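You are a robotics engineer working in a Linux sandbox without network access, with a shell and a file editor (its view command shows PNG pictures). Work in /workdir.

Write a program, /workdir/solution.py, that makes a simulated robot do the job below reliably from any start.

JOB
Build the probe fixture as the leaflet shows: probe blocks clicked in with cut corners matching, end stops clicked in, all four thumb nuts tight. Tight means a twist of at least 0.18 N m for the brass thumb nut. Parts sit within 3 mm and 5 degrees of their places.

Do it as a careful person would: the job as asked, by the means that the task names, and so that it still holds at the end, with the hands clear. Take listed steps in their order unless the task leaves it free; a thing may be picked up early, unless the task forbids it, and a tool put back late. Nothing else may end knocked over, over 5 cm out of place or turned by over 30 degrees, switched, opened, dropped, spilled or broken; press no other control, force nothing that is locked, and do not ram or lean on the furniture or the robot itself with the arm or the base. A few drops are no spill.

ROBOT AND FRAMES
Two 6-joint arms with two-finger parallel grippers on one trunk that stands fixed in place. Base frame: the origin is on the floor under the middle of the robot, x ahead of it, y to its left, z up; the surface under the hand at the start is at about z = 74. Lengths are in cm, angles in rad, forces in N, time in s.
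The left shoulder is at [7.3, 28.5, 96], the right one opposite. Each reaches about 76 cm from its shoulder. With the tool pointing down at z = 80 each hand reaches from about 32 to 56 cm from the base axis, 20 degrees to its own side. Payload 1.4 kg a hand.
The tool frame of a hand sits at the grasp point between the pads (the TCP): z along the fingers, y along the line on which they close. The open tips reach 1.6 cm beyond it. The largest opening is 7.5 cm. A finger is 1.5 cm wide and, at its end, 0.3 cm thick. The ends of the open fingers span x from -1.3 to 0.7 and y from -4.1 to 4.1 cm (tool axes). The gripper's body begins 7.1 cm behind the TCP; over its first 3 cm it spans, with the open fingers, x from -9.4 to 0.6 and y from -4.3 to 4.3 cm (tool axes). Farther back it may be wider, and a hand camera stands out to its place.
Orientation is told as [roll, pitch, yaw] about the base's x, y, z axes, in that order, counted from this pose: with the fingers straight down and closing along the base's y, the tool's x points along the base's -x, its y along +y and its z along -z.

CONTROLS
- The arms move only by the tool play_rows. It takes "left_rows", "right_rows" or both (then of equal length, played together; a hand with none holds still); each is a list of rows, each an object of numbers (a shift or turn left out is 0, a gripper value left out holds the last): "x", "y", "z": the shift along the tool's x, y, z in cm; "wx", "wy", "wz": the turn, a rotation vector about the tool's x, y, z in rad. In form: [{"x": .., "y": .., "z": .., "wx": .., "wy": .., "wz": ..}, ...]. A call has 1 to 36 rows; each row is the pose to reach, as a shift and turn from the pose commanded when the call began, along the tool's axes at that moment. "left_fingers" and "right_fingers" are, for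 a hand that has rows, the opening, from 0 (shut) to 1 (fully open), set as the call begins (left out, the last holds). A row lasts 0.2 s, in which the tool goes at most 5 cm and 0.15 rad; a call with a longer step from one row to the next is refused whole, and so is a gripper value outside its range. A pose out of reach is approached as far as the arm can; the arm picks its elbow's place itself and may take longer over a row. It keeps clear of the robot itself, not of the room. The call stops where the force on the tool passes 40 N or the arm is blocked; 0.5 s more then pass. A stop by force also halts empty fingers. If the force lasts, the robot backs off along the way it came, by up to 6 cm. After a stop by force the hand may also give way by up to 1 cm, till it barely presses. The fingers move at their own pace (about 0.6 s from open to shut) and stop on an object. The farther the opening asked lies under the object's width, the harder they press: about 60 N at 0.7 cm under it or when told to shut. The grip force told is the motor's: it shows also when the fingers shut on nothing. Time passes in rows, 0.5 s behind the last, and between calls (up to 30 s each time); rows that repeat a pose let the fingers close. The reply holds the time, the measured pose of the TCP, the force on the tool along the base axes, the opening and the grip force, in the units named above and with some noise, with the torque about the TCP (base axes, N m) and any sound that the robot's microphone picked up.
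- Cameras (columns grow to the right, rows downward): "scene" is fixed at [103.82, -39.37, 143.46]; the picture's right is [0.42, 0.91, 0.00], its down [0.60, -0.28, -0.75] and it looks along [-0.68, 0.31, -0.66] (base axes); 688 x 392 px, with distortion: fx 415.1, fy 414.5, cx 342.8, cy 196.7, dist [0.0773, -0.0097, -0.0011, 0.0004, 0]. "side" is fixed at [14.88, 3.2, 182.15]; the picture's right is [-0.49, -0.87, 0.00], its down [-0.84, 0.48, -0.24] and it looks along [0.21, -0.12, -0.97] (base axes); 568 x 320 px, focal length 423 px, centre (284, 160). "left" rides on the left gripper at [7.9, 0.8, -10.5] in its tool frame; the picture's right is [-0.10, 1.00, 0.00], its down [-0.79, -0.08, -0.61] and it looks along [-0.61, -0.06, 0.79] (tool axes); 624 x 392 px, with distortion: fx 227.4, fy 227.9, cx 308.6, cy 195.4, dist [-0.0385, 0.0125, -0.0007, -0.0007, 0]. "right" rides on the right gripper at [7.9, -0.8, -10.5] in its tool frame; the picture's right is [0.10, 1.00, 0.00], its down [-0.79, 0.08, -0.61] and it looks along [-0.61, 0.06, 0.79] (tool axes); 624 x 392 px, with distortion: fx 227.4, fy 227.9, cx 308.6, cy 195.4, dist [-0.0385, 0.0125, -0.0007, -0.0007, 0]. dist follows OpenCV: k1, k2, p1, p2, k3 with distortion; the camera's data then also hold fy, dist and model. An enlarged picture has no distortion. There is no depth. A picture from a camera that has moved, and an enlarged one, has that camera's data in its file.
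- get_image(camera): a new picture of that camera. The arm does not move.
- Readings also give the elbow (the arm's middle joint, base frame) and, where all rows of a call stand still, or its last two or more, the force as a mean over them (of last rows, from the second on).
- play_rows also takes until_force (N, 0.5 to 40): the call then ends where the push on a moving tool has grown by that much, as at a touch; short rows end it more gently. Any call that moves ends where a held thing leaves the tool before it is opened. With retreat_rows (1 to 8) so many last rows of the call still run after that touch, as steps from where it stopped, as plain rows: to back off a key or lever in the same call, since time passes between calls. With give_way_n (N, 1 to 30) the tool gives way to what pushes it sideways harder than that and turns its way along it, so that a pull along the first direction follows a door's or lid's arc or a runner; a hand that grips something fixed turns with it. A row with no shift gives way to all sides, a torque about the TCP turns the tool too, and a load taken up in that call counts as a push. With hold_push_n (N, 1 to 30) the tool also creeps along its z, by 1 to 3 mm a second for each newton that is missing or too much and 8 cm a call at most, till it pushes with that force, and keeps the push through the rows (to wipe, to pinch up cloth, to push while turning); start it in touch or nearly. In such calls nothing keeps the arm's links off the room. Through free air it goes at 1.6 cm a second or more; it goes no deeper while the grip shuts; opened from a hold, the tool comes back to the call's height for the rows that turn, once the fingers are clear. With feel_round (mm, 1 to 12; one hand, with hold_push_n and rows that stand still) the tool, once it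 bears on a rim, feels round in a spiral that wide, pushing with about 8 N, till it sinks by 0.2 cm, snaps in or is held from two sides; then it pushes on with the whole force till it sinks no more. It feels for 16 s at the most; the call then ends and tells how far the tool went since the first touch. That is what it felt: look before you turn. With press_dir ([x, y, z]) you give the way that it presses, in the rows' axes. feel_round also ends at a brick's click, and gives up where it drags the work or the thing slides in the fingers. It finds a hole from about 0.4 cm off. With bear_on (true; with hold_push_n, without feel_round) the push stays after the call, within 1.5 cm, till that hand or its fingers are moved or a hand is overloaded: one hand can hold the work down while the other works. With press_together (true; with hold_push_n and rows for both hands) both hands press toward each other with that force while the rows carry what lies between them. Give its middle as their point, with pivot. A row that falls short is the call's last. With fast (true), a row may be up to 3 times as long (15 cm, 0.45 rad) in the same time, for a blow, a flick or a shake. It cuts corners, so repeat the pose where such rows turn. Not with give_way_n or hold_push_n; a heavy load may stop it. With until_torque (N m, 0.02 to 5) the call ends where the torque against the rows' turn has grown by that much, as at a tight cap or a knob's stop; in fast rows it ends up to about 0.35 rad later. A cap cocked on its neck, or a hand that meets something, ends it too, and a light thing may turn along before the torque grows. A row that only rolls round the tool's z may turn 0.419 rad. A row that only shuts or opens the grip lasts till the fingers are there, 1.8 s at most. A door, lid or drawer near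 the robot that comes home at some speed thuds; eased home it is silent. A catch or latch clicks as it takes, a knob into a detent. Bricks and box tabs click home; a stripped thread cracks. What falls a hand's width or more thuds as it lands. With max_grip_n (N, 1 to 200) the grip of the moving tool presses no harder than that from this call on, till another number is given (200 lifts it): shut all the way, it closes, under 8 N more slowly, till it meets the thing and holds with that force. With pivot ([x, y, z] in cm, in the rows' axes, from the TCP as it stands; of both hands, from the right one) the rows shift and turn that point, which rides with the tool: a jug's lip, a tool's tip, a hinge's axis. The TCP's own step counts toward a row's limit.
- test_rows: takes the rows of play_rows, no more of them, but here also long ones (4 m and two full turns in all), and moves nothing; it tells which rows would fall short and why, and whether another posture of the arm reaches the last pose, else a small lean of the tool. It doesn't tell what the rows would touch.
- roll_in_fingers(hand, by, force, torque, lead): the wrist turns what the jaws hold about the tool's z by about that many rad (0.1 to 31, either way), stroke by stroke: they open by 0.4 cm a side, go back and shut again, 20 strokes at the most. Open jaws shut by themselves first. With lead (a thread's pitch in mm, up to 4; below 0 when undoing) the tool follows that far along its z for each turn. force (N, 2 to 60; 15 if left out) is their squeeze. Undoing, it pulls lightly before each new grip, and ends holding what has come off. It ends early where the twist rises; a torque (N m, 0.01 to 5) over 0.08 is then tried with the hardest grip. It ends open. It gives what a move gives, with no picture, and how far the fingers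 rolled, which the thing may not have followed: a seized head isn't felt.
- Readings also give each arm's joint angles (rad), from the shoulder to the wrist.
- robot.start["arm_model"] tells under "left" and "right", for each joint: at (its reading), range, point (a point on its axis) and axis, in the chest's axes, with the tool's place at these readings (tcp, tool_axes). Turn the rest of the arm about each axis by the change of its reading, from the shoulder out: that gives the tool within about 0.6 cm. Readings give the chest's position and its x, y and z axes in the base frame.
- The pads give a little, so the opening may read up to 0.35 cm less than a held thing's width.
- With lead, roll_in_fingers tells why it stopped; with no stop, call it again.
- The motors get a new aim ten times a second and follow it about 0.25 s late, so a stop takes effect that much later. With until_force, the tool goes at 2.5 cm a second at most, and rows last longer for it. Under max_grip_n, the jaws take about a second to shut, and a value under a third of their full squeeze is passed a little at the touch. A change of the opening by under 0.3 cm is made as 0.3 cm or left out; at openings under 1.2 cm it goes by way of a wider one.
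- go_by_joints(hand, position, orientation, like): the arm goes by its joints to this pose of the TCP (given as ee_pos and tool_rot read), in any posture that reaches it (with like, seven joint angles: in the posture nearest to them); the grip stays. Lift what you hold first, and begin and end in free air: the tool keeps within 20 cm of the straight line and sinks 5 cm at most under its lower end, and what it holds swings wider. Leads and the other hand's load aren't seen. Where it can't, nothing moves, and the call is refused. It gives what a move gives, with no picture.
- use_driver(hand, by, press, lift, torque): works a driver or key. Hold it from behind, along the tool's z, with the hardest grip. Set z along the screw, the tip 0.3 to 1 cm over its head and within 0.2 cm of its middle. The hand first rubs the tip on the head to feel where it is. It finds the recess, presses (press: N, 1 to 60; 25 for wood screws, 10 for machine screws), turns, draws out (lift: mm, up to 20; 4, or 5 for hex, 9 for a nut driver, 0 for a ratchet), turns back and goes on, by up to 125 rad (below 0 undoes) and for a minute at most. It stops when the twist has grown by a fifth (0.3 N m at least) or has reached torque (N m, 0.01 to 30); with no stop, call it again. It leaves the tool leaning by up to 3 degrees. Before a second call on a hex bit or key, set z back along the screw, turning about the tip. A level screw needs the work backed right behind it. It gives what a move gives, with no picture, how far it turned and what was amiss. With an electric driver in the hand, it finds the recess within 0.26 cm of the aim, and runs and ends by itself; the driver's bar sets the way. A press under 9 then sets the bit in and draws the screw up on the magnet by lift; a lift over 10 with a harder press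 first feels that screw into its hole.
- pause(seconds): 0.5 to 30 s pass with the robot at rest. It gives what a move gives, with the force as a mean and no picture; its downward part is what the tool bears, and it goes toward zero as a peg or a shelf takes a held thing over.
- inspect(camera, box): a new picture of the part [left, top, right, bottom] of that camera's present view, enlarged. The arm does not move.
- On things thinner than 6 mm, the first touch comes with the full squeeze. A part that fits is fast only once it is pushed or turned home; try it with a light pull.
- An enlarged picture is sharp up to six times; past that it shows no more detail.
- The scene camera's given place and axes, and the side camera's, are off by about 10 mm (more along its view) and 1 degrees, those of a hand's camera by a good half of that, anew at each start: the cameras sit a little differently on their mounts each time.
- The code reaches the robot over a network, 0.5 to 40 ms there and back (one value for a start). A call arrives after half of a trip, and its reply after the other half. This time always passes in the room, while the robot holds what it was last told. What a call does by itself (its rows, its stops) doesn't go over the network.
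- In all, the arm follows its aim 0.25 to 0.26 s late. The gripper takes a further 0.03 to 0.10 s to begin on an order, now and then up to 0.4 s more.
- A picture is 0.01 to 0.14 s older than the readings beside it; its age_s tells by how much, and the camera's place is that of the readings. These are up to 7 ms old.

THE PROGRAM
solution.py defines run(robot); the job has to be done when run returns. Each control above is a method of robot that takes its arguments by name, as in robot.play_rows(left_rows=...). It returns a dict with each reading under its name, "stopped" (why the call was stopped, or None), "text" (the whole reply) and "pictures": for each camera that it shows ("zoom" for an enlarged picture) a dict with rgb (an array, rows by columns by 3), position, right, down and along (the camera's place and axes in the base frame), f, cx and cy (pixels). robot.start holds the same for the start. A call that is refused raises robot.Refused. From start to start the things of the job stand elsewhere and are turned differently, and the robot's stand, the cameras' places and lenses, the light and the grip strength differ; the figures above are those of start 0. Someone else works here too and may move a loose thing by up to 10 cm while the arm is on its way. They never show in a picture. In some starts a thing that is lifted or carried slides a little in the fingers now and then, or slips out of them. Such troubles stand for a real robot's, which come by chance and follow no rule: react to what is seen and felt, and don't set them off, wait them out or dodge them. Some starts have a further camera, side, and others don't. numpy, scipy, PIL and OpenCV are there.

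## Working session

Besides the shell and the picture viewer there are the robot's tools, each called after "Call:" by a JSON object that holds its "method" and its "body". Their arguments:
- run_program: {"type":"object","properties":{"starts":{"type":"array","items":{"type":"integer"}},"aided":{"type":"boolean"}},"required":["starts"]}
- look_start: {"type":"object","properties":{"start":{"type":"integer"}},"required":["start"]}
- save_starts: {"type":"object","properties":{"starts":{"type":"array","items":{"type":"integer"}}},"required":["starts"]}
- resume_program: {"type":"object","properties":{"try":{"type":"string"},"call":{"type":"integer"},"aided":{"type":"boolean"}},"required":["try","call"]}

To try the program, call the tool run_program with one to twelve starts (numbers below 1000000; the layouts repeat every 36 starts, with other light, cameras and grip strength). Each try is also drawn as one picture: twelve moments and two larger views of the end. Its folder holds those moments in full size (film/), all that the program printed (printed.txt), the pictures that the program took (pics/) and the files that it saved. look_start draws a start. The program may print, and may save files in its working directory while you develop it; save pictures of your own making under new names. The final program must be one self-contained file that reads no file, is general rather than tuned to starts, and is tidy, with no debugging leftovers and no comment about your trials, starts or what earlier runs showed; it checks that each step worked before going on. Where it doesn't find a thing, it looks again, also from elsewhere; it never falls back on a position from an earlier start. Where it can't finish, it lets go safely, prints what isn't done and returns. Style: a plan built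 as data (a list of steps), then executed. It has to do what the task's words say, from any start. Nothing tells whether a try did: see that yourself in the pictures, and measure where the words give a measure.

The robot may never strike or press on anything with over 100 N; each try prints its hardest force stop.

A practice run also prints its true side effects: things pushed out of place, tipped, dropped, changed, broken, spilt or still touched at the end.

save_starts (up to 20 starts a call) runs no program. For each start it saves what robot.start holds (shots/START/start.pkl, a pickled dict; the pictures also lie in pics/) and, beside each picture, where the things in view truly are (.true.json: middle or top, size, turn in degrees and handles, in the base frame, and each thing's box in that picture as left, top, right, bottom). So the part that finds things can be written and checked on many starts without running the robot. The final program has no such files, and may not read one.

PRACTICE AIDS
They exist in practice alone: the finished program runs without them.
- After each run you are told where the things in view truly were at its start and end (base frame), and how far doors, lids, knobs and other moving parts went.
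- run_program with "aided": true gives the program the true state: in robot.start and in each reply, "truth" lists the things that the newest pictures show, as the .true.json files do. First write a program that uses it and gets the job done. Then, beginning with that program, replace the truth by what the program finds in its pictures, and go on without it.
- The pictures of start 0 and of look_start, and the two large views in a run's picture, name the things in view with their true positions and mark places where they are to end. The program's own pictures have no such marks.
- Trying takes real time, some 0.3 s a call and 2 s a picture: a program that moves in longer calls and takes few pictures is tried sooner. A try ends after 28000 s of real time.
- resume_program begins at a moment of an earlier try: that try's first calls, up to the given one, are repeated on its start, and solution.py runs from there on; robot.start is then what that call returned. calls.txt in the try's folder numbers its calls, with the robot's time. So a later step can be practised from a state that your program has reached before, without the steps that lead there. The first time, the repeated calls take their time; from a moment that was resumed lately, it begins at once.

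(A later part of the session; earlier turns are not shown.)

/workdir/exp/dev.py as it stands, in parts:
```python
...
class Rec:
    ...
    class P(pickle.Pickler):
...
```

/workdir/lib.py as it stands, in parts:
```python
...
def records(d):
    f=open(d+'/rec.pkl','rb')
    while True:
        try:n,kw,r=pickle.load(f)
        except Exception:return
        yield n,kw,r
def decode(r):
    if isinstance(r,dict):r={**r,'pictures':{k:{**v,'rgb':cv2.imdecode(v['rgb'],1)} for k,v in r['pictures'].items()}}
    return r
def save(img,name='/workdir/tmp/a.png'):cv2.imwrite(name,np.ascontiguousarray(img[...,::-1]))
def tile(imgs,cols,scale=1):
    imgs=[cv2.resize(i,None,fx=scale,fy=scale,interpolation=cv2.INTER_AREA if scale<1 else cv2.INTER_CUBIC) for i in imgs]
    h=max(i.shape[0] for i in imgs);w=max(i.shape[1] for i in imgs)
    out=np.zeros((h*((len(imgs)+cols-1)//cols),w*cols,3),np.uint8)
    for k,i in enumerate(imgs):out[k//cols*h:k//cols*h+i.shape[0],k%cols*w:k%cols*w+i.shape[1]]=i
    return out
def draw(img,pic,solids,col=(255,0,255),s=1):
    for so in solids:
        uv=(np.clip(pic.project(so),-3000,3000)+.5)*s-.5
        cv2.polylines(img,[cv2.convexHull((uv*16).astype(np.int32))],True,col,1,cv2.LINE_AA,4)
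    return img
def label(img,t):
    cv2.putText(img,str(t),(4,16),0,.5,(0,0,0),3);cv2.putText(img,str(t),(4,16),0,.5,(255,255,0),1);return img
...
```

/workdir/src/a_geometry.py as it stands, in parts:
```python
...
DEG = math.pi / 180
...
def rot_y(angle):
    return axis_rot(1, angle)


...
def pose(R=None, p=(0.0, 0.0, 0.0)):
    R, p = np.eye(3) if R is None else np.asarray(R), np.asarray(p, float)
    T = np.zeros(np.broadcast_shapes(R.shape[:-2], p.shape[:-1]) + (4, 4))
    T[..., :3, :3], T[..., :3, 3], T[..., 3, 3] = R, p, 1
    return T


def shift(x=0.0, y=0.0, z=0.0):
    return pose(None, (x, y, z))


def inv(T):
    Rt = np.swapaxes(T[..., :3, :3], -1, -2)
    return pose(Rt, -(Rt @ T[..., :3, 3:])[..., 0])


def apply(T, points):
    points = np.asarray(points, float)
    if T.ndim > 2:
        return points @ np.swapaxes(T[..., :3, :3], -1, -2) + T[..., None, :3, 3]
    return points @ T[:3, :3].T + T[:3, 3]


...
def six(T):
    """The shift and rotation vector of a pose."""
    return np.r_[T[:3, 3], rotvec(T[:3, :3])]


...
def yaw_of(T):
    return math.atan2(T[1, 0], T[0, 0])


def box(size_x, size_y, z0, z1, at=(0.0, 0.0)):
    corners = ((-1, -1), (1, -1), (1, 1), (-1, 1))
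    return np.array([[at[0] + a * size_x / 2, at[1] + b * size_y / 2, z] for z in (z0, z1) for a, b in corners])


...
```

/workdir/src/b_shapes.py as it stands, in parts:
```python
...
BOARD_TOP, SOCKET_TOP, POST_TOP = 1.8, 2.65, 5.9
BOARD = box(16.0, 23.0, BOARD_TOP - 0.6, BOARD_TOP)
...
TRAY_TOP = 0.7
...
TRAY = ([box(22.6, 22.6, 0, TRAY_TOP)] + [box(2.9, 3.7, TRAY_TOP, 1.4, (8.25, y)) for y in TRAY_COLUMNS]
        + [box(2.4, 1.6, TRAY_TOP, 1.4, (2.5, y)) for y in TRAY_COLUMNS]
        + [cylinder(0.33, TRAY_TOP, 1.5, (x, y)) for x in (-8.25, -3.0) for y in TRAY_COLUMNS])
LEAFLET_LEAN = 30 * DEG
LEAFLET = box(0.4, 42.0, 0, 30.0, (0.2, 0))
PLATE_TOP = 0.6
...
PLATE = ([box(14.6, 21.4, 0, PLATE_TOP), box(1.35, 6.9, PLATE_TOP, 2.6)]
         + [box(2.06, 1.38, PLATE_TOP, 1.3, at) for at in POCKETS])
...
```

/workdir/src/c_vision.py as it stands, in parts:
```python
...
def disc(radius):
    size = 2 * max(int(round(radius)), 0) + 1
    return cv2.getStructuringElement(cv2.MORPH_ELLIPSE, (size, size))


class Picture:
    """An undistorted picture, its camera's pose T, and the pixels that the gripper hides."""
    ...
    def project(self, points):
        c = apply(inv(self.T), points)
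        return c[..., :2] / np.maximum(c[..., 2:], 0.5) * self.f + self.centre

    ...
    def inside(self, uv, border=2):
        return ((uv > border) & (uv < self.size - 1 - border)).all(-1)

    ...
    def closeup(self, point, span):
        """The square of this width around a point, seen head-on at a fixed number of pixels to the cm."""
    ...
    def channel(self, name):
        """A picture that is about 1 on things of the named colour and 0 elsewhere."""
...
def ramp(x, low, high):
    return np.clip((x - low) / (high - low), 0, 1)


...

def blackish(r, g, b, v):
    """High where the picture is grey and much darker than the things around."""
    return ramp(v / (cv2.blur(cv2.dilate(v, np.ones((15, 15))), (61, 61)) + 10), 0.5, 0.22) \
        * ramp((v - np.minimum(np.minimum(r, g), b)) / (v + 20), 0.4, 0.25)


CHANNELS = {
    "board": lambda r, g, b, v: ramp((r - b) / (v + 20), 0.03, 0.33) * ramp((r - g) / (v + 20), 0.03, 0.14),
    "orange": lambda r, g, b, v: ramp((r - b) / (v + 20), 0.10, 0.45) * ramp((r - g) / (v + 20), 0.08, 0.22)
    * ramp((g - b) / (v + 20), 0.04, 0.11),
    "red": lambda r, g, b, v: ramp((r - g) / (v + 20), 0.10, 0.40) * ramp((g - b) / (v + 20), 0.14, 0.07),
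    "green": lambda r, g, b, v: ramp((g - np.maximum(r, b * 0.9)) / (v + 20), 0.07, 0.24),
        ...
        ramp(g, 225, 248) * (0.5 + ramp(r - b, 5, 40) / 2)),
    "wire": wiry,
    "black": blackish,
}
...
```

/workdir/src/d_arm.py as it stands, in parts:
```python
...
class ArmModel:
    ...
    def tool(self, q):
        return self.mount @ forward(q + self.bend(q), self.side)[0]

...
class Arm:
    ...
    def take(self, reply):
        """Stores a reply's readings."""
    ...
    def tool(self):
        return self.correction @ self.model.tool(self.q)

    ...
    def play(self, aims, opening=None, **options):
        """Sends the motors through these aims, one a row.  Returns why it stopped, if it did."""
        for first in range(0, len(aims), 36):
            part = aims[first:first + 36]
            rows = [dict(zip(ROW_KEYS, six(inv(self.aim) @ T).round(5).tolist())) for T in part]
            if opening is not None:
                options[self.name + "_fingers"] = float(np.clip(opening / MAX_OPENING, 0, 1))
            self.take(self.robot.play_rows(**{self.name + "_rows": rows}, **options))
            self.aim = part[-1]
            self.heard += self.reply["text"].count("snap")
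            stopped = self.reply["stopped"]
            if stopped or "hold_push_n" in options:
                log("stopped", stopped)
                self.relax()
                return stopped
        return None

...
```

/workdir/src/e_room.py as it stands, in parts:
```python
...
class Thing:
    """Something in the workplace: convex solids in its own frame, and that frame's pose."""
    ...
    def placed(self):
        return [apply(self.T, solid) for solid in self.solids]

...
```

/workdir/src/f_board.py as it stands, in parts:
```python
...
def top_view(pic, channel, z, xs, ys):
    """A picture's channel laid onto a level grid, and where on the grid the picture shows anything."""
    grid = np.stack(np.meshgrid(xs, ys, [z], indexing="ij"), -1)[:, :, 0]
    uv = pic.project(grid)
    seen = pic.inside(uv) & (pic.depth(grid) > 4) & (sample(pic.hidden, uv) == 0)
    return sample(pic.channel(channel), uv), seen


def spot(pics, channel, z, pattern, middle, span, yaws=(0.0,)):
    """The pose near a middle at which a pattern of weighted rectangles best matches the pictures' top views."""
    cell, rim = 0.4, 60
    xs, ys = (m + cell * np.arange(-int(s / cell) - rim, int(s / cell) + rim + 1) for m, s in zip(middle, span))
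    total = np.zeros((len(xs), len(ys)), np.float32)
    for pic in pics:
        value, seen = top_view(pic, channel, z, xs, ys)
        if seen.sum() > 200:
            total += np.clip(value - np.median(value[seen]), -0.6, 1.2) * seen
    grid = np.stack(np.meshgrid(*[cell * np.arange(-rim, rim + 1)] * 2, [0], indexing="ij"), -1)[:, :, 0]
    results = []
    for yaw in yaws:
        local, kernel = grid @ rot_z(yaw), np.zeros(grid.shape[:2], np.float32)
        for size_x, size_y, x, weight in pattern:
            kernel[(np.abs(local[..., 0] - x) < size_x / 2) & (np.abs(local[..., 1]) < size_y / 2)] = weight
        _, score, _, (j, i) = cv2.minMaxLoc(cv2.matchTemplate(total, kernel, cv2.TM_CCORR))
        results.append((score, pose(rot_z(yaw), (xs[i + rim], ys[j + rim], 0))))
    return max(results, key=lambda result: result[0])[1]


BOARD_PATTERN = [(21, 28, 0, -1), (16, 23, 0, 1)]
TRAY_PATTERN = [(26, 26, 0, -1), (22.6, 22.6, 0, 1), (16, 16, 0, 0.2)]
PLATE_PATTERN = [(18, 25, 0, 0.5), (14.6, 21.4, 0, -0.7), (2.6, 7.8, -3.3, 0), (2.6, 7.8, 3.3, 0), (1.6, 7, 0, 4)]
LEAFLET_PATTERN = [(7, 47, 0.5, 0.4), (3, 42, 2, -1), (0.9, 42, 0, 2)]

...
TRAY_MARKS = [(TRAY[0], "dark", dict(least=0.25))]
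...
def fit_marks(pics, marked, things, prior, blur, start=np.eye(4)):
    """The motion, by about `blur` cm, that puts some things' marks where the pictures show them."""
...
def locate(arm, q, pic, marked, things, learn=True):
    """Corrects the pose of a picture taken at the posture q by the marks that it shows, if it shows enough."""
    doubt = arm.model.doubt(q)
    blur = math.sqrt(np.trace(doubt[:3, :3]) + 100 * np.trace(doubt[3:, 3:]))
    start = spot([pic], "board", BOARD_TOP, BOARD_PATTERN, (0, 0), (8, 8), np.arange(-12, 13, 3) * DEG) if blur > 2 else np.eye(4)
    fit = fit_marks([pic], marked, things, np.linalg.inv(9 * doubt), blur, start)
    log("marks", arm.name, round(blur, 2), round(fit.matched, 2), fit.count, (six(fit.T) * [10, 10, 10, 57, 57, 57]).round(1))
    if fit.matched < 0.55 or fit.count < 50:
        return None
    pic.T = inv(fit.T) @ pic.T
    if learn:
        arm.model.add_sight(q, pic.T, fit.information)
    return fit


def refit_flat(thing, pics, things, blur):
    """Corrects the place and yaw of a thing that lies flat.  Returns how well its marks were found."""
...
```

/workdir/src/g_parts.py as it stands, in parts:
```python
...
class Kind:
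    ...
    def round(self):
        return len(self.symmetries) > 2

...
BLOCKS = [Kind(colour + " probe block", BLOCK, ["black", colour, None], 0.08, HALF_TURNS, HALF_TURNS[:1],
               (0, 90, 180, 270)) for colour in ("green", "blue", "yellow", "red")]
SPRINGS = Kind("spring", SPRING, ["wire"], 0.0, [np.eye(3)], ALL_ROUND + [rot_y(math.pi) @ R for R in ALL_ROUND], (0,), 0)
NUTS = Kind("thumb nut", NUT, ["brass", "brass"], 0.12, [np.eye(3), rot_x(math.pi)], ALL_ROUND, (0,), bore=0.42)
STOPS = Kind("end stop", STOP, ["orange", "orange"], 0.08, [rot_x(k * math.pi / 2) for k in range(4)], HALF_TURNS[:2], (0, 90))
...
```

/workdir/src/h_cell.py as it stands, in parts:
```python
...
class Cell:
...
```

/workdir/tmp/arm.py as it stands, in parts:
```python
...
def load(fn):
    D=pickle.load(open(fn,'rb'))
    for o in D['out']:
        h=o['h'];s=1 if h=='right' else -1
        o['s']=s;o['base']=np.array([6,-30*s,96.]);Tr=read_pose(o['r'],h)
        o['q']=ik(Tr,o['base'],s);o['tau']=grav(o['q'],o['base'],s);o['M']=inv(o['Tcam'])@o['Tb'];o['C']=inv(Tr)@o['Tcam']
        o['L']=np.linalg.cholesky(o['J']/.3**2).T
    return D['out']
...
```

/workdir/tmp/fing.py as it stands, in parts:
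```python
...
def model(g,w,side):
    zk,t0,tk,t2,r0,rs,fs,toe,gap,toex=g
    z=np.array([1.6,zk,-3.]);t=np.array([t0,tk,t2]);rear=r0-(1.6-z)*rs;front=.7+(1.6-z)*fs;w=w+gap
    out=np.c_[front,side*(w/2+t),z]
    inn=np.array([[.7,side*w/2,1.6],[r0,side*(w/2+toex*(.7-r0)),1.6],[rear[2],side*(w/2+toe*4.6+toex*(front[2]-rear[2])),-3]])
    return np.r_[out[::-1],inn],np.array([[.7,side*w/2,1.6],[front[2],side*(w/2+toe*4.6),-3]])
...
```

```bash
cd /workdir && rm -f tmp/a.png && cat > tmp/t1.py <<'E'
exec(open('lib.py').read())
R=[(n,kw,decode(r)) for n,kw,r in records('runs/023_start12')]
class Fake:
    def __init__(s): s.start=R[0][2]
cell=Cell(Fake()); arm=cell.arms[1]
ims=[]
for n,kw,r in R[1:6]:
    if n=='play_rows' and 'left_ee_pos' in r: arm.take(r)
    if n=='inspect':
        pic=Picture(r['pictures']['zoom'],arm.camera); im=pic.rgb.copy(); draw(im,pic,[BOARD])
        st=spot([pic], "board", BOARD_TOP, BOARD_PATTERN, (0, 0), (8, 8), np.arange(-12, 13, 3) * DEG); print(six(st))
        draw(im,pic,[apply(st,BOARD)],(0,255,0)); ims+=[im,np.repeat((pic.channel('board')*255).astype(np.uint8)[...,None],3,2)]
save(tile(ims,2))
E
OMP_NUM_THREADS=1 python3 tmp/t1.py
```

```text
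[ 2.   -1.2   0.    0.    0.    0.05]
[ 5.6 -0.8  0.   0.   0.   0.1]
```

View /workdir/tmp/a.png

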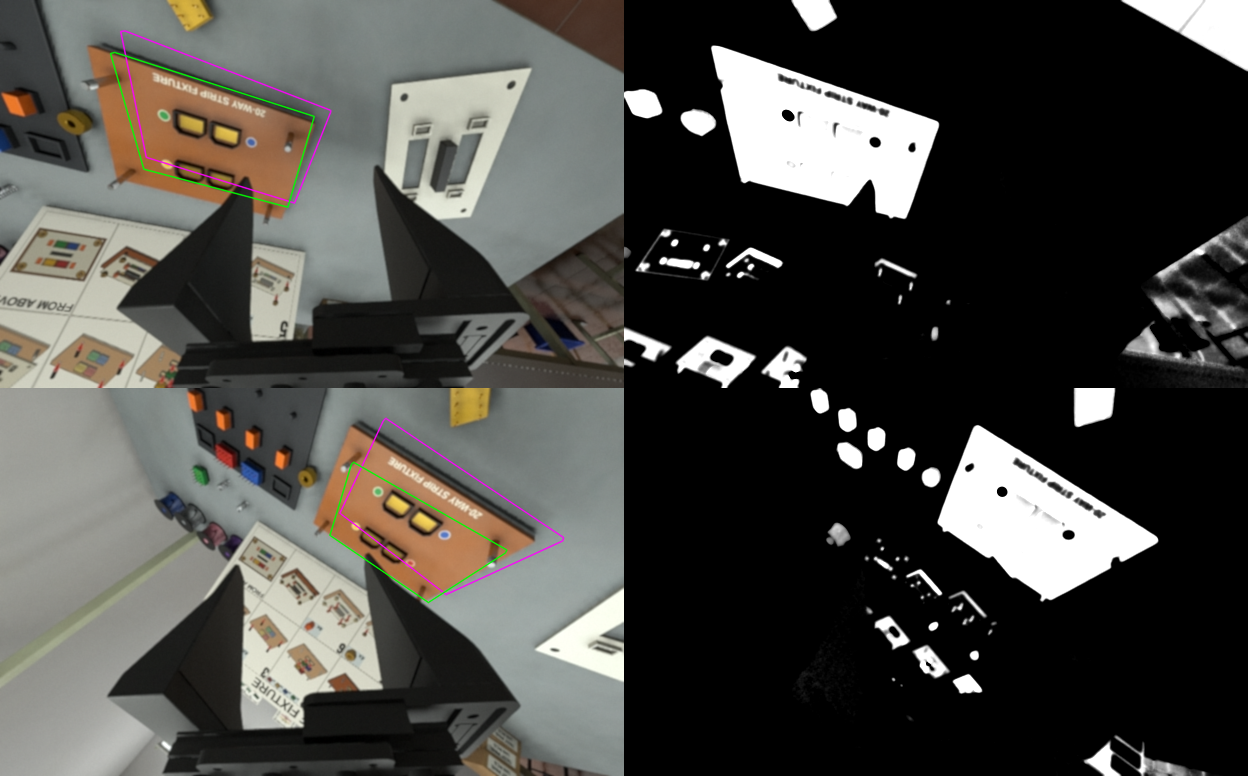

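```bash
cd /workdir && rm -f tmp/a.png && cat >> lib.py <<'E'
def _kinds(): return BLOCKS + [SPRINGS, NUTS, STOPS]
def restore(path,robot=None):
    class U(pickle.Unpickler):
        def persistent_load(s, p):
            if p == 'robot': return robot
            return next(k for k in _kinds() if k.name == p[5:]) if p.startswith('kind:') else globals()[p[6:]]
    return U(open(path, 'rb')).load()
def unpack(d):
    p=Picture(d,d['T'])
    if 'hidden' in d:p.hidden=d['hidden']
    return p
E
cat > tmp/t2.py <<'E'
exec(open('lib.py').read())
cell,views,truth=restore('runs/023_start21/snap_survey.pkl')
ims=[label(unpack(v[3]).rgb.copy(),f'{k} {v[0]}') for k,v in enumerate(views[:12])]
print(ims[0].shape, views[0][3]['f'])
save(tile(ims,3,.8))
E
OMP_NUM_THREADS=1 python3 tmp/t2.py
```

```text
(388, 624, 3) 513.1
```

View /workdir/tmp/a.png

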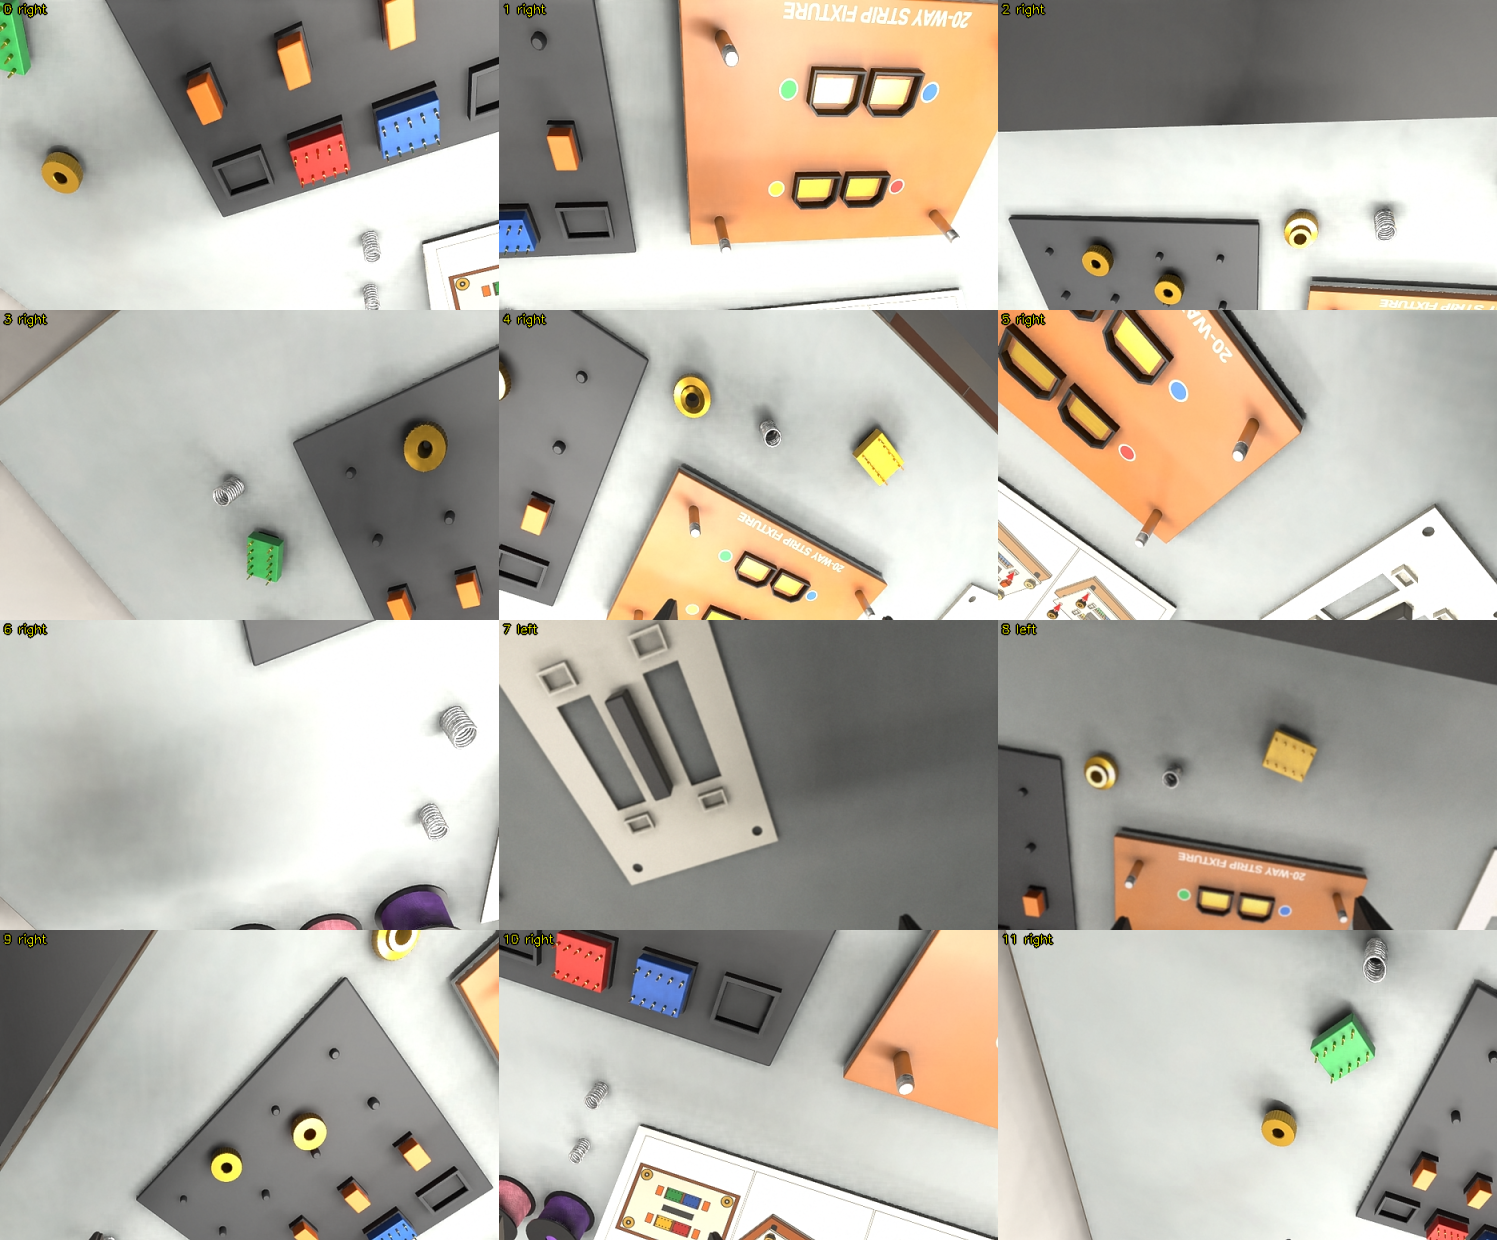

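```bash
cd /workdir && rm -f tmp/a.png && cat > tmp/sv.py <<'E'
exec(open('/workdir/lib.py').read())
import time
STARTS=[7,21,16,22,10,26,35,4,25]
def load(s,quiet=True):
    global log
    d=glob.glob(f'/workdir/runs/02[23]_start{s}')[0]
    cell,views,truth=restore(d+'/snap_survey.pkl')
    arms={a.name:a for a in cell.arms}
    out=[];_l=log
    if quiet: log=lambda *a:None
    for name,q,w,n in views:
        w,n=unpack(w),unpack(n);a=arms[name];rel=inv(w.T)@n.T
        w.T=a.model.tool(q)@a.model.eye
        fit=locate(a,q,w,[cell.base],[cell.base])
        out.append([a,q,w,n,rel,fit])
    for a,q,w,n,rel,fit in out:
        if fit is None:w.T=a.model.tool(q)@a.model.eye
        n.T=w.T@rel
    log=_l
    M=arms['right'].model.mount@inv(arms['right'].root)
    return cell,[o[2] for o in out],[o[3] for o in out],[(t['name'],apply(M,np.array(t['centre'],float))) for t in truth]
def mosaic(pics,z,cell=.2):
    xs,ys=np.arange(-26,34,cell),np.arange(-62,56,cell)
    acc=np.zeros((len(xs),len(ys),3));cnt=np.zeros((len(xs),len(ys),1))
    for p in pics:
        v,seen=top_view(p,'rgb',z,xs,ys);acc+=v*seen[...,None];cnt+=seen[...,None]
    return (acc/np.maximum(cnt,1)).astype(np.uint8),lambda P:np.c_[(P[:,1]-ys[0])/cell,(P[:,0]-xs[0])/cell]
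E
cat > tmp/t3.py <<'E'
exec(open('tmp/sv.py').read())
ims=[]
for s in STARTS[:8]:
    cell,wide,near,truth=load(s)
    im,to=mosaic(wide,.5,.17);ims.append(label(im,s))
    t=time.time()
    tray=spot(wide,'dark',TRAY_TOP,TRAY_PATTERN,(0,-25),(10,10),np.arange(-15,16,3)*DEG)
    plate=spot(wide,'dark',PLATE_TOP,PLATE_PATTERN,(-2,32),(16,14),np.arange(0,180,5)*DEG)
    leaf=spot(wide,'light',0.3,LEAFLET_PATTERN,(17,0),(7,12),np.arange(-15,16,2.5)*DEG)
    print(s,[np.r_[T[:2,3],yaw_of(T)/DEG] for T in (tray,plate,leaf)],round(time.time()-t,1))
    for T,so in ((tray,TRAY[0]),(plate,PLATE[0]),(leaf,box(.1,42,0,0))):
        cv2.polylines(im,[to(apply(T,so[:4])).astype(np.int32)],True,(255,0,255),1)
save(tile(ims,2))
E
OMP_NUM_THREADS=1 python3 tmp/t3.py
```

```text
7 [array([ -2.4, -27.8,   0. ]), array([ 6. , 36.4, 40. ]), array([21.8, -9.2,  0. ])] 0.2
21 [array([ -2.4, -27.4,   0. ]), array([-2. , 30.8, 95. ]), array([13.8, -3.2,  2.5])] 0.2
16 [array([ -2.4, -27.8,   0. ]), array([  1.2,  32.8, 125. ]), array([19.8, -0.4,  0. ])] 0.2
22 [array([ -2. , -27.4,   0. ]), array([-7.2, 30. , 10. ]), array([ 21.4, -12. ,   0. ])] 0.2
10 [array([ -2. , -27.8,   0. ]), array([-2.8, 34.4, 70. ]), array([19.4,  6.4,  0. ])] 0.2
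26 [array([ -1.6, -28.6,   0. ]), array([-1.6, 36.8, 55. ]), array([19. ,  1.2,  0. ])] 0.2
35 [array([ -2., -29.,   0.]), array([ -4.8,  33.6, 100. ]), array([20.6,  0. , -7.5])] 0.2
4 [array([ -2.4, -27.4,   0. ]), array([-7.6, 25.6, 65. ]), array([18.6, -1.6,  0. ])] 0.2
```

View /workdir/tmp/a.png

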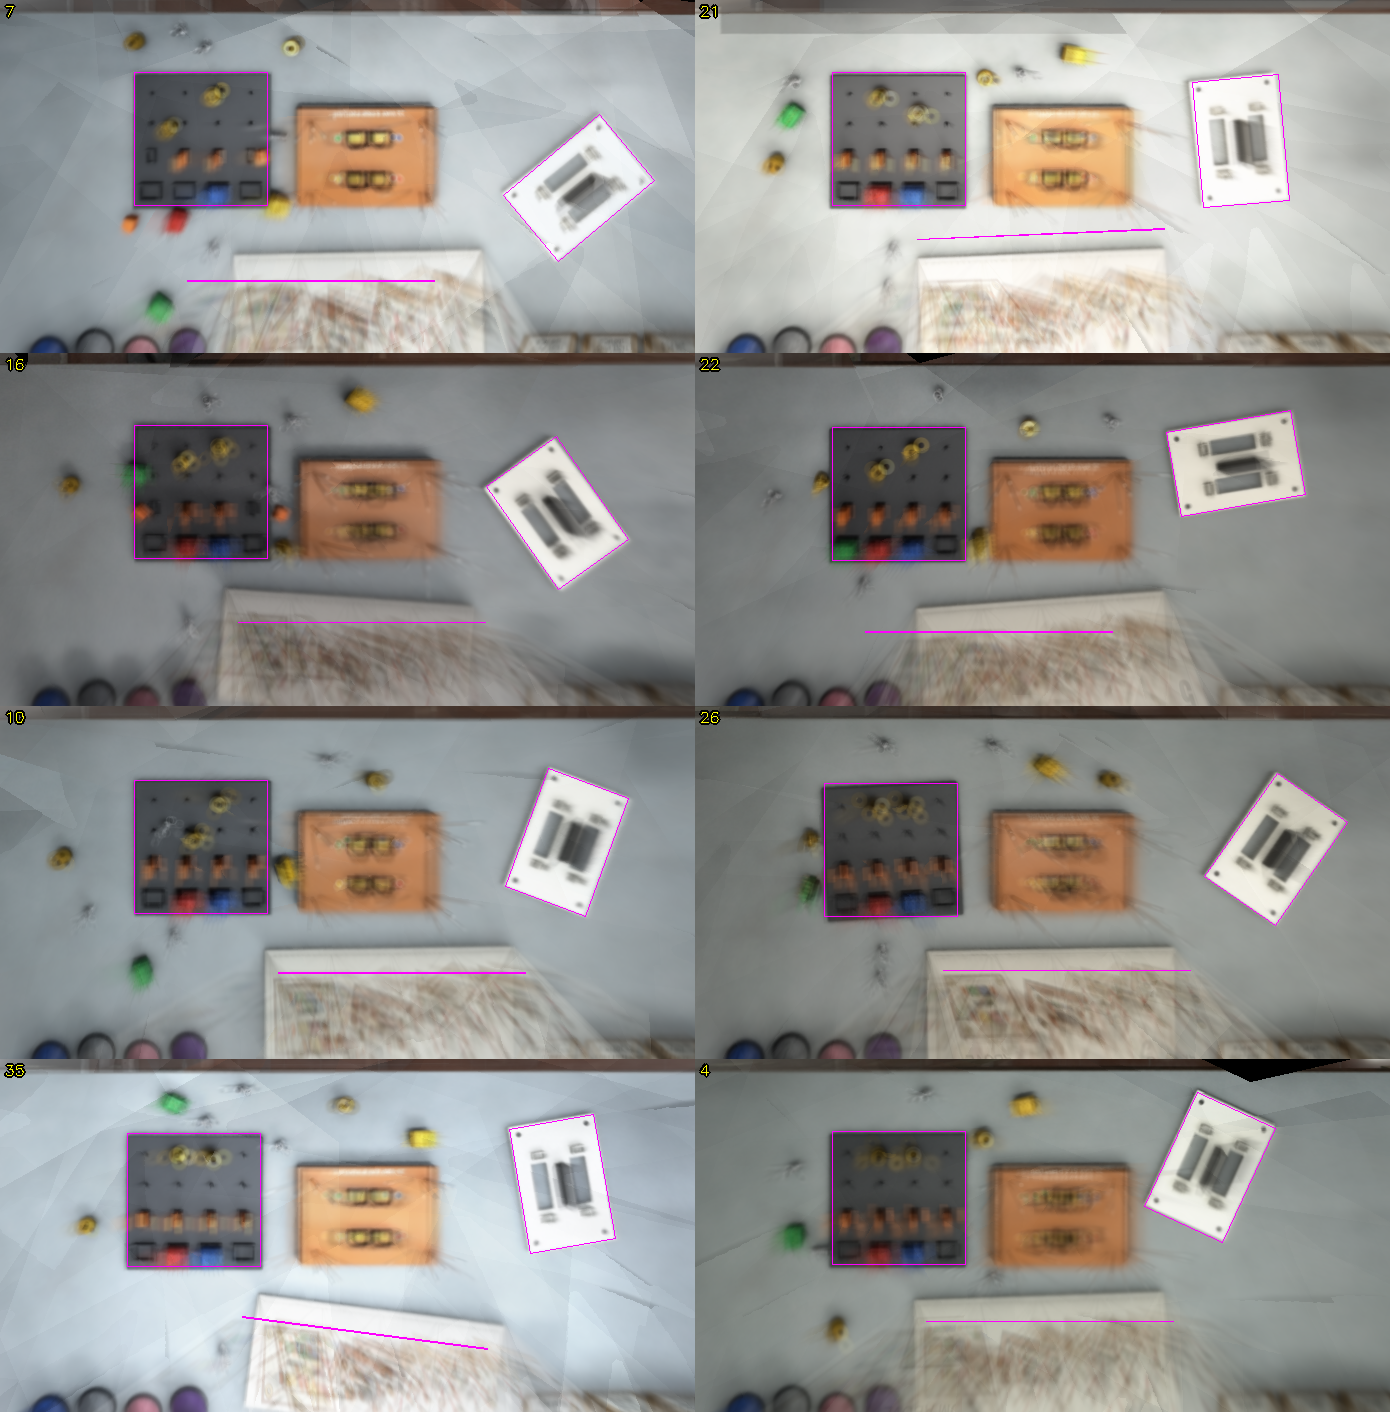

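```bash
cd /workdir && rm -f tmp/a.png && cat > tmp/t3.py <<'E'
exec(open('tmp/sv.py').read())
ims=[]
PLATE_MARKS=[(PLATE[0],'light',dict(least=0.08))]
for s in STARTS[:9]:
    cell,wide,near,truth=load(s)
    tray=Thing('tray',TRAY,spot(wide,'dark',TRAY_TOP,TRAY_PATTERN,(0,-25),(10,10),np.arange(-15,16,3)*DEG),marks=TRAY_MARKS)
    plate=Thing('plate',PLATE,spot(wide,'dark',PLATE_TOP,PLATE_PATTERN,(-2,32),(16,14),np.arange(0,180,5)*DEG),marks=PLATE_MARKS)
    leaf=spot(wide,'dark',0.1,LEAFLET_PATTERN,(17,0),(7,12),np.arange(-15,16,1.5)*DEG)
    lf=Thing('leaflet',[LEAFLET],leaf@pose(rot_y(LEAFLET_LEAN)))
    print(s,np.r_[leaf[:2,3],yaw_of(leaf)/DEG])
    for t in (tray,plate): refit_flat(t,wide,[cell.base,tray,plate],.5)
    # the view that shows the leaflet best
    k=np.argmax([p.inside(p.project(lf.placed()[0])).sum()+p.inside(p.project(plate.placed()[0])).sum()*.6 for p in wide]);p=wide[k]
    ims.append(label(draw(p.rgb.copy(),p,lf.placed()+plate.placed()+tray.placed()[:1]),s))
save(tile(ims,3,.8))
E
OMP_NUM_THREADS=1 python3 tmp/t3.py
```

```text
7 [17.  -1.2  0. ]
flat tray 0.62 464 [ -2.   -28.02  -0.01  -0.02  -0.04  -0.06]
flat plate 0.58 273 [ 5.93 36.11  0.02 -0.01  0.   38.61]
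21 [17.  -2.8  1.5]
flat tray 0.78 703 [ -2.03 -27.44   0.02  -0.    -0.01   0.03]
flat plate 0.65 337 [-2.26 30.23  0.04 -0.   -0.02 95.48]
16 [15.4 -2.8 -4.5]
flat tray 0.58 489 [ -2.05 -27.49   0.02   0.03   0.02  -0.04]
flat plate 0.82 474 [  1.33  32.51   0.01  -0.     0.05 125.83]
22 [15.8 -3.2  4.5]
flat tray 0.66 534 [ -1.97 -27.44   0.03   0.    -0.02   0.27]
flat plate 0.71 425 [-7.26 29.73  0.03  0.    0.02  9.34]
10 [15.   5.2  0. ]
flat tray 0.73 594 [ -2.02 -27.8    0.01   0.01  -0.02   0.09]
flat plate 0.62 340 [-2.98 34.33  0.02 -0.01 -0.01 68.79]
26 [15.4 -1.2  0. ]
flat tray 0.72 642 [ -1.42 -28.55   0.03   0.03   0.01   2.99]
flat plate 0.62 420 [-1.77 36.64  0.01 -0.02  0.01 54.88]
35 [ 10.2 -12.   -3. ]
flat tray 0.72 558 [ -1.67 -28.95   0.     0.01   0.02  -0.12]
flat plate 0.75 363 [-4.98 33.45  0.02 -0.02 -0.03 99.08]
4 [14.2 -3.6  1.5]
flat tray 0.74 729 [ -2.   -27.38   0.02  -0.     0.05  -0.14]
flat plate 0.61 397 [-8.   25.43  0.04 -0.02 -0.03 65.03]
25 [17.8 -0.8  1.5]
flat tray 0.73 625 [ -2.05 -27.54   0.04  -0.04   0.     0.01]
flat plate 0.73 393 [-0.13 33.59  0.01  0.    0.04 18.9 ]
```

View /workdir/tmp/a.png

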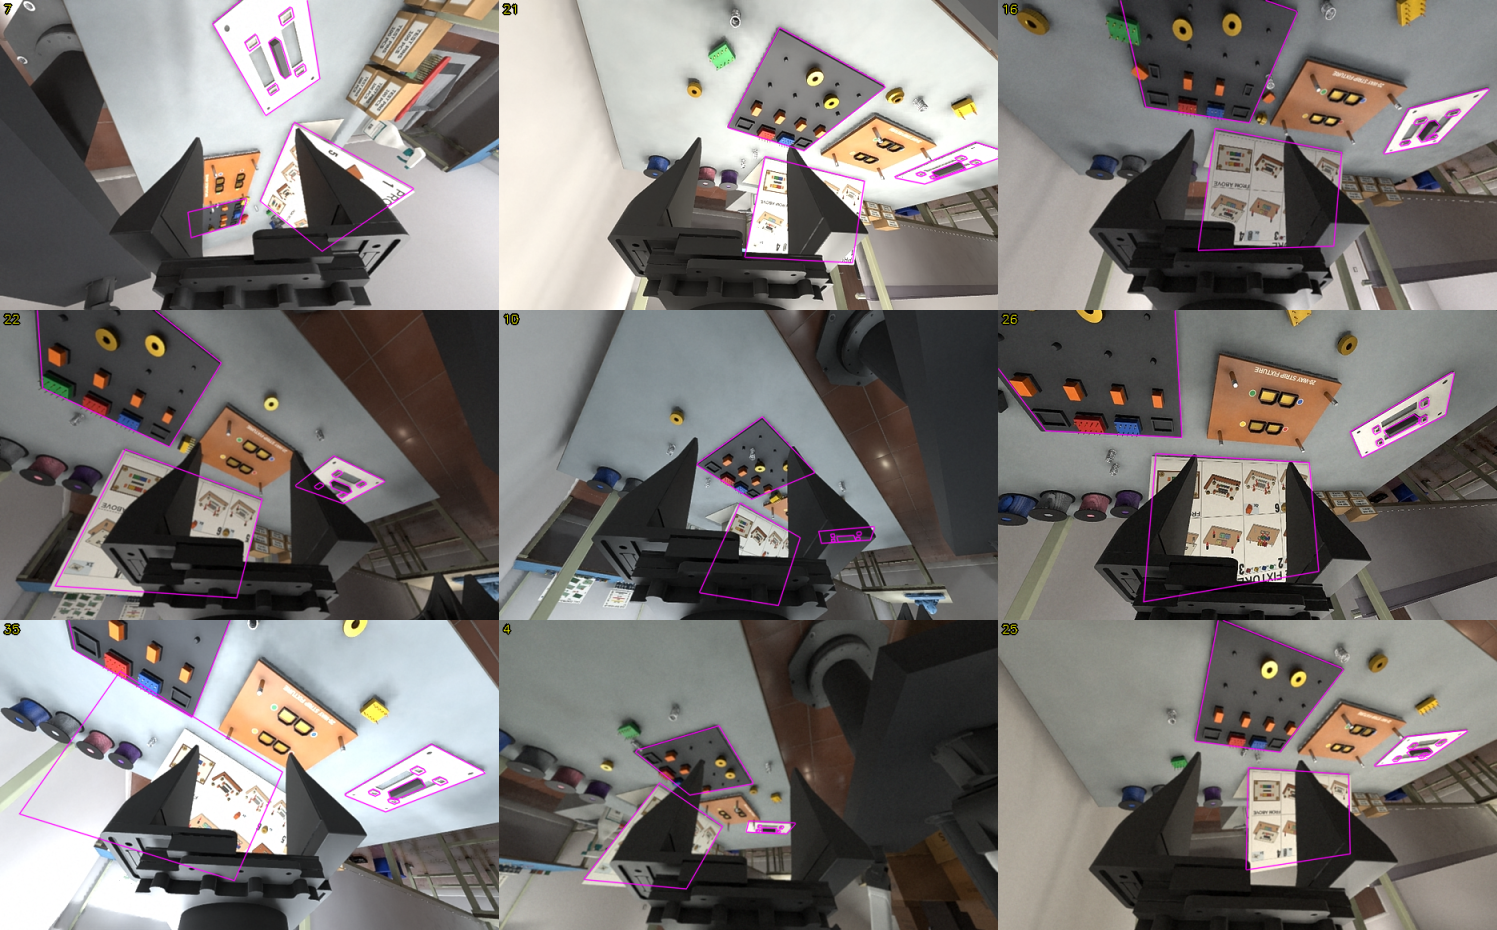

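```bash
cd /workdir && rm -f tmp/a.png && cat > tmp/t3.py <<'E'
exec(open('tmp/sv.py').read())
ims=[]
def lined(r,g,b,v):
    top=cv2.morphologyEx(g,cv2.MORPH_CLOSE,disc(3))
    return ramp((top-g)/(top+20),0.02,0.2)
CHANNELS['line']=lined
LEAFLET_PATTERN=[(5,50,-1,-0.35),(0.9,42,0,2)]
for s in STARTS[:9]:
    cell,wide,near,truth=load(s)
    leaf=spot(wide,'line',0.1,LEAFLET_PATTERN,(17,0),(4.5,12),np.arange(-15,16,1)*DEG)
    lf=Thing('leaflet',[LEAFLET],leaf@pose(rot_y(LEAFLET_LEAN)),marks=[(LEAFLET,'light',dict(least=.08))])
    print(s,np.r_[leaf[:2,3],yaw_of(leaf)/DEG])
    old=lf.placed()
    #refit_flat(lf,wide,[cell.base,lf],.5)
    xs,ys=np.arange(8,28,.1),np.arange(-32,32,.1)
    acc=0;cnt=0
    for p in wide:
        v,seen=top_view(p,'line',.1,xs,ys);acc=acc+v*seen;cnt=cnt+seen
    im=np.repeat((255*acc/np.maximum(cnt,1)).astype(np.uint8)[...,None],3,2)
    for P in apply(leaf,[[0,21,0],[0,-21,0]]):cv2.circle(im,(int((P[1]+32)*10),int((P[0]-8)*10)),4,(255,0,255),1)
    ims.append(label(im,s))
save(tile(ims,2))
E
OMP_NUM_THREADS=1 python3 tmp/t3.py
```

```text
7 [16.6 -0.8  0. ]
21 [17.  -3.2  2. ]
16 [15.4 -2.4 -4. ]
22 [15.8 -3.6  4. ]
10 [15.  4.  0.]
26 [15.  -1.6  0. ]
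35 [16.6  2.8 -7. ]
4 [14.2 -3.6  2. ]
25 [17.4 -0.4  0. ]
```

View /workdir/tmp/a.png

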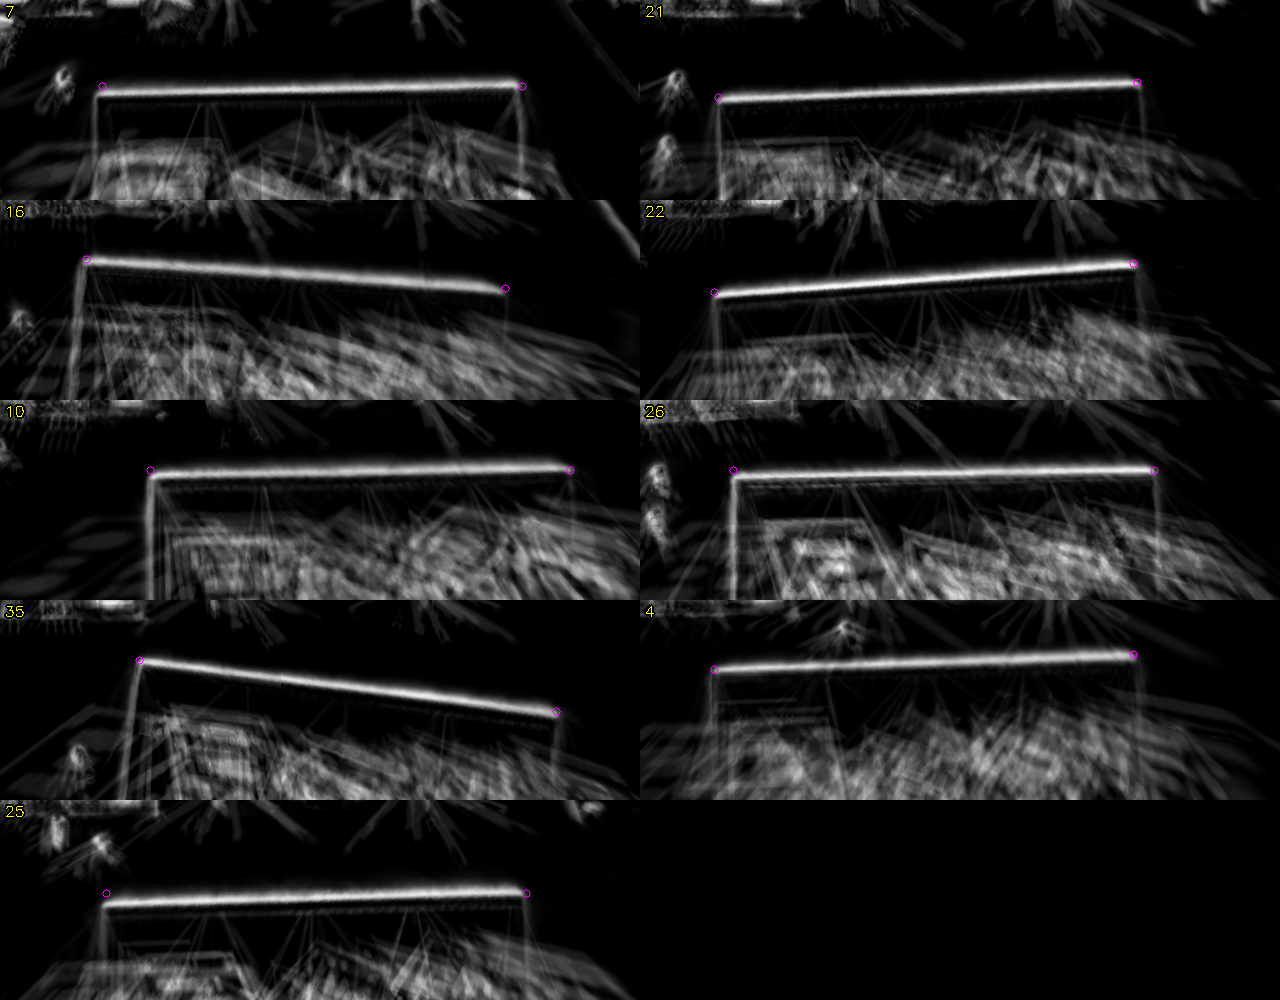

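```bash
cd /workdir && rm -f tmp/a.png && python3 - <<'E'
import re
p='src/f_board.py';s=open(p).read()
s=s.replace("""            kernel[(np.abs(local[..., 0] - x) < size_x / 2) & (np.abs(local[..., 1]) < size_y / 2)] = weight
""","""            inside = np.clip(([size_x / 2, size_y / 2] - np.abs(local[..., :2] - [x, 0])) / cell + 0.5, 0, 1).prod(-1)
            kernel += (weight - kernel) * inside
""")
s=s.replace("LEAFLET_PATTERN = [(7, 47, 0.5, 0.4), (3, 42, 2, -1), (0.9, 42, 0, 2)]","LEAFLET_PATTERN = [(5, 50, -1, -0.35), (0.9, 42, 0, 2)]")
s=s.replace("""    start = spot([pic], "board", BOARD_TOP, BOARD_PATTERN, (0, 0), (8, 8), np.arange(-12, 13, 3) * DEG) if blur > 2 else np.eye(4)
    fit = fit_marks([pic], marked, things, np.linalg.inv(9 * doubt), blur, start)
""","""    starts = [np.eye(4)] + [shift(z=z) @ spot([pic], "board", BOARD_TOP + z, BOARD_PATTERN, (0, 0), (8, 8), SMALL_TURNS)
                            for z in (-3, 0, 3) if blur > 0.8]
    fit = max((fit_marks([pic], marked, things, np.linalg.inv(9 * doubt), blur, start) for start in starts),
              key=lambda fit: fit.count)
""")
s=s.replace("if fit.matched < 0.55 or fit.count < 50:","if fit.matched < (0.78 if blur > 0.45 else 0.6) or fit.count < 50:")
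s=s.replace("BOARD_PATTERN = [","SMALL_TURNS = np.arange(-15, 16, 3) * DEG\nBOARD_PATTERN = [")
open(p,'w').write(s)
p='src/c_vision.py';s=open(p).read()
s=s.replace('''def blackish(''','''def lined(r, g, b, v):
    """High on thin dark lines."""
    around = cv2.morphologyEx(g, cv2.MORPH_CLOSE, disc(3))
    return ramp((around - g) / (around + 20), 0.02, 0.2)


def blackish(''').replace('''    "wire": wiry,''','''    "wire": wiry,\n    "line": lined,''')
open(p,'w').write(s)
E
cat > tmp/t4.py <<'E'
exec(open('tmp/sv.py').read())
ims=[]
for s in STARTS:
    cell,wide,near,truth=load(s)
    for n,X in [t for t in truth if 'spring' in t[0]][:3]:
        ps=[p for p in near if p.inside(p.project(X),25)][:2]
        for p in ps:
            c=p.closeup(X,5)
            ims.append(np.vstack([c.rgb,np.repeat((c.channel('wire')*255).astype(np.uint8)[...,None],3,2)]))
save(tile(ims[:52],13,.75))
E
OMP_NUM_THREADS=1 python3 tmp/t4.py
```

```text
(no output)
```

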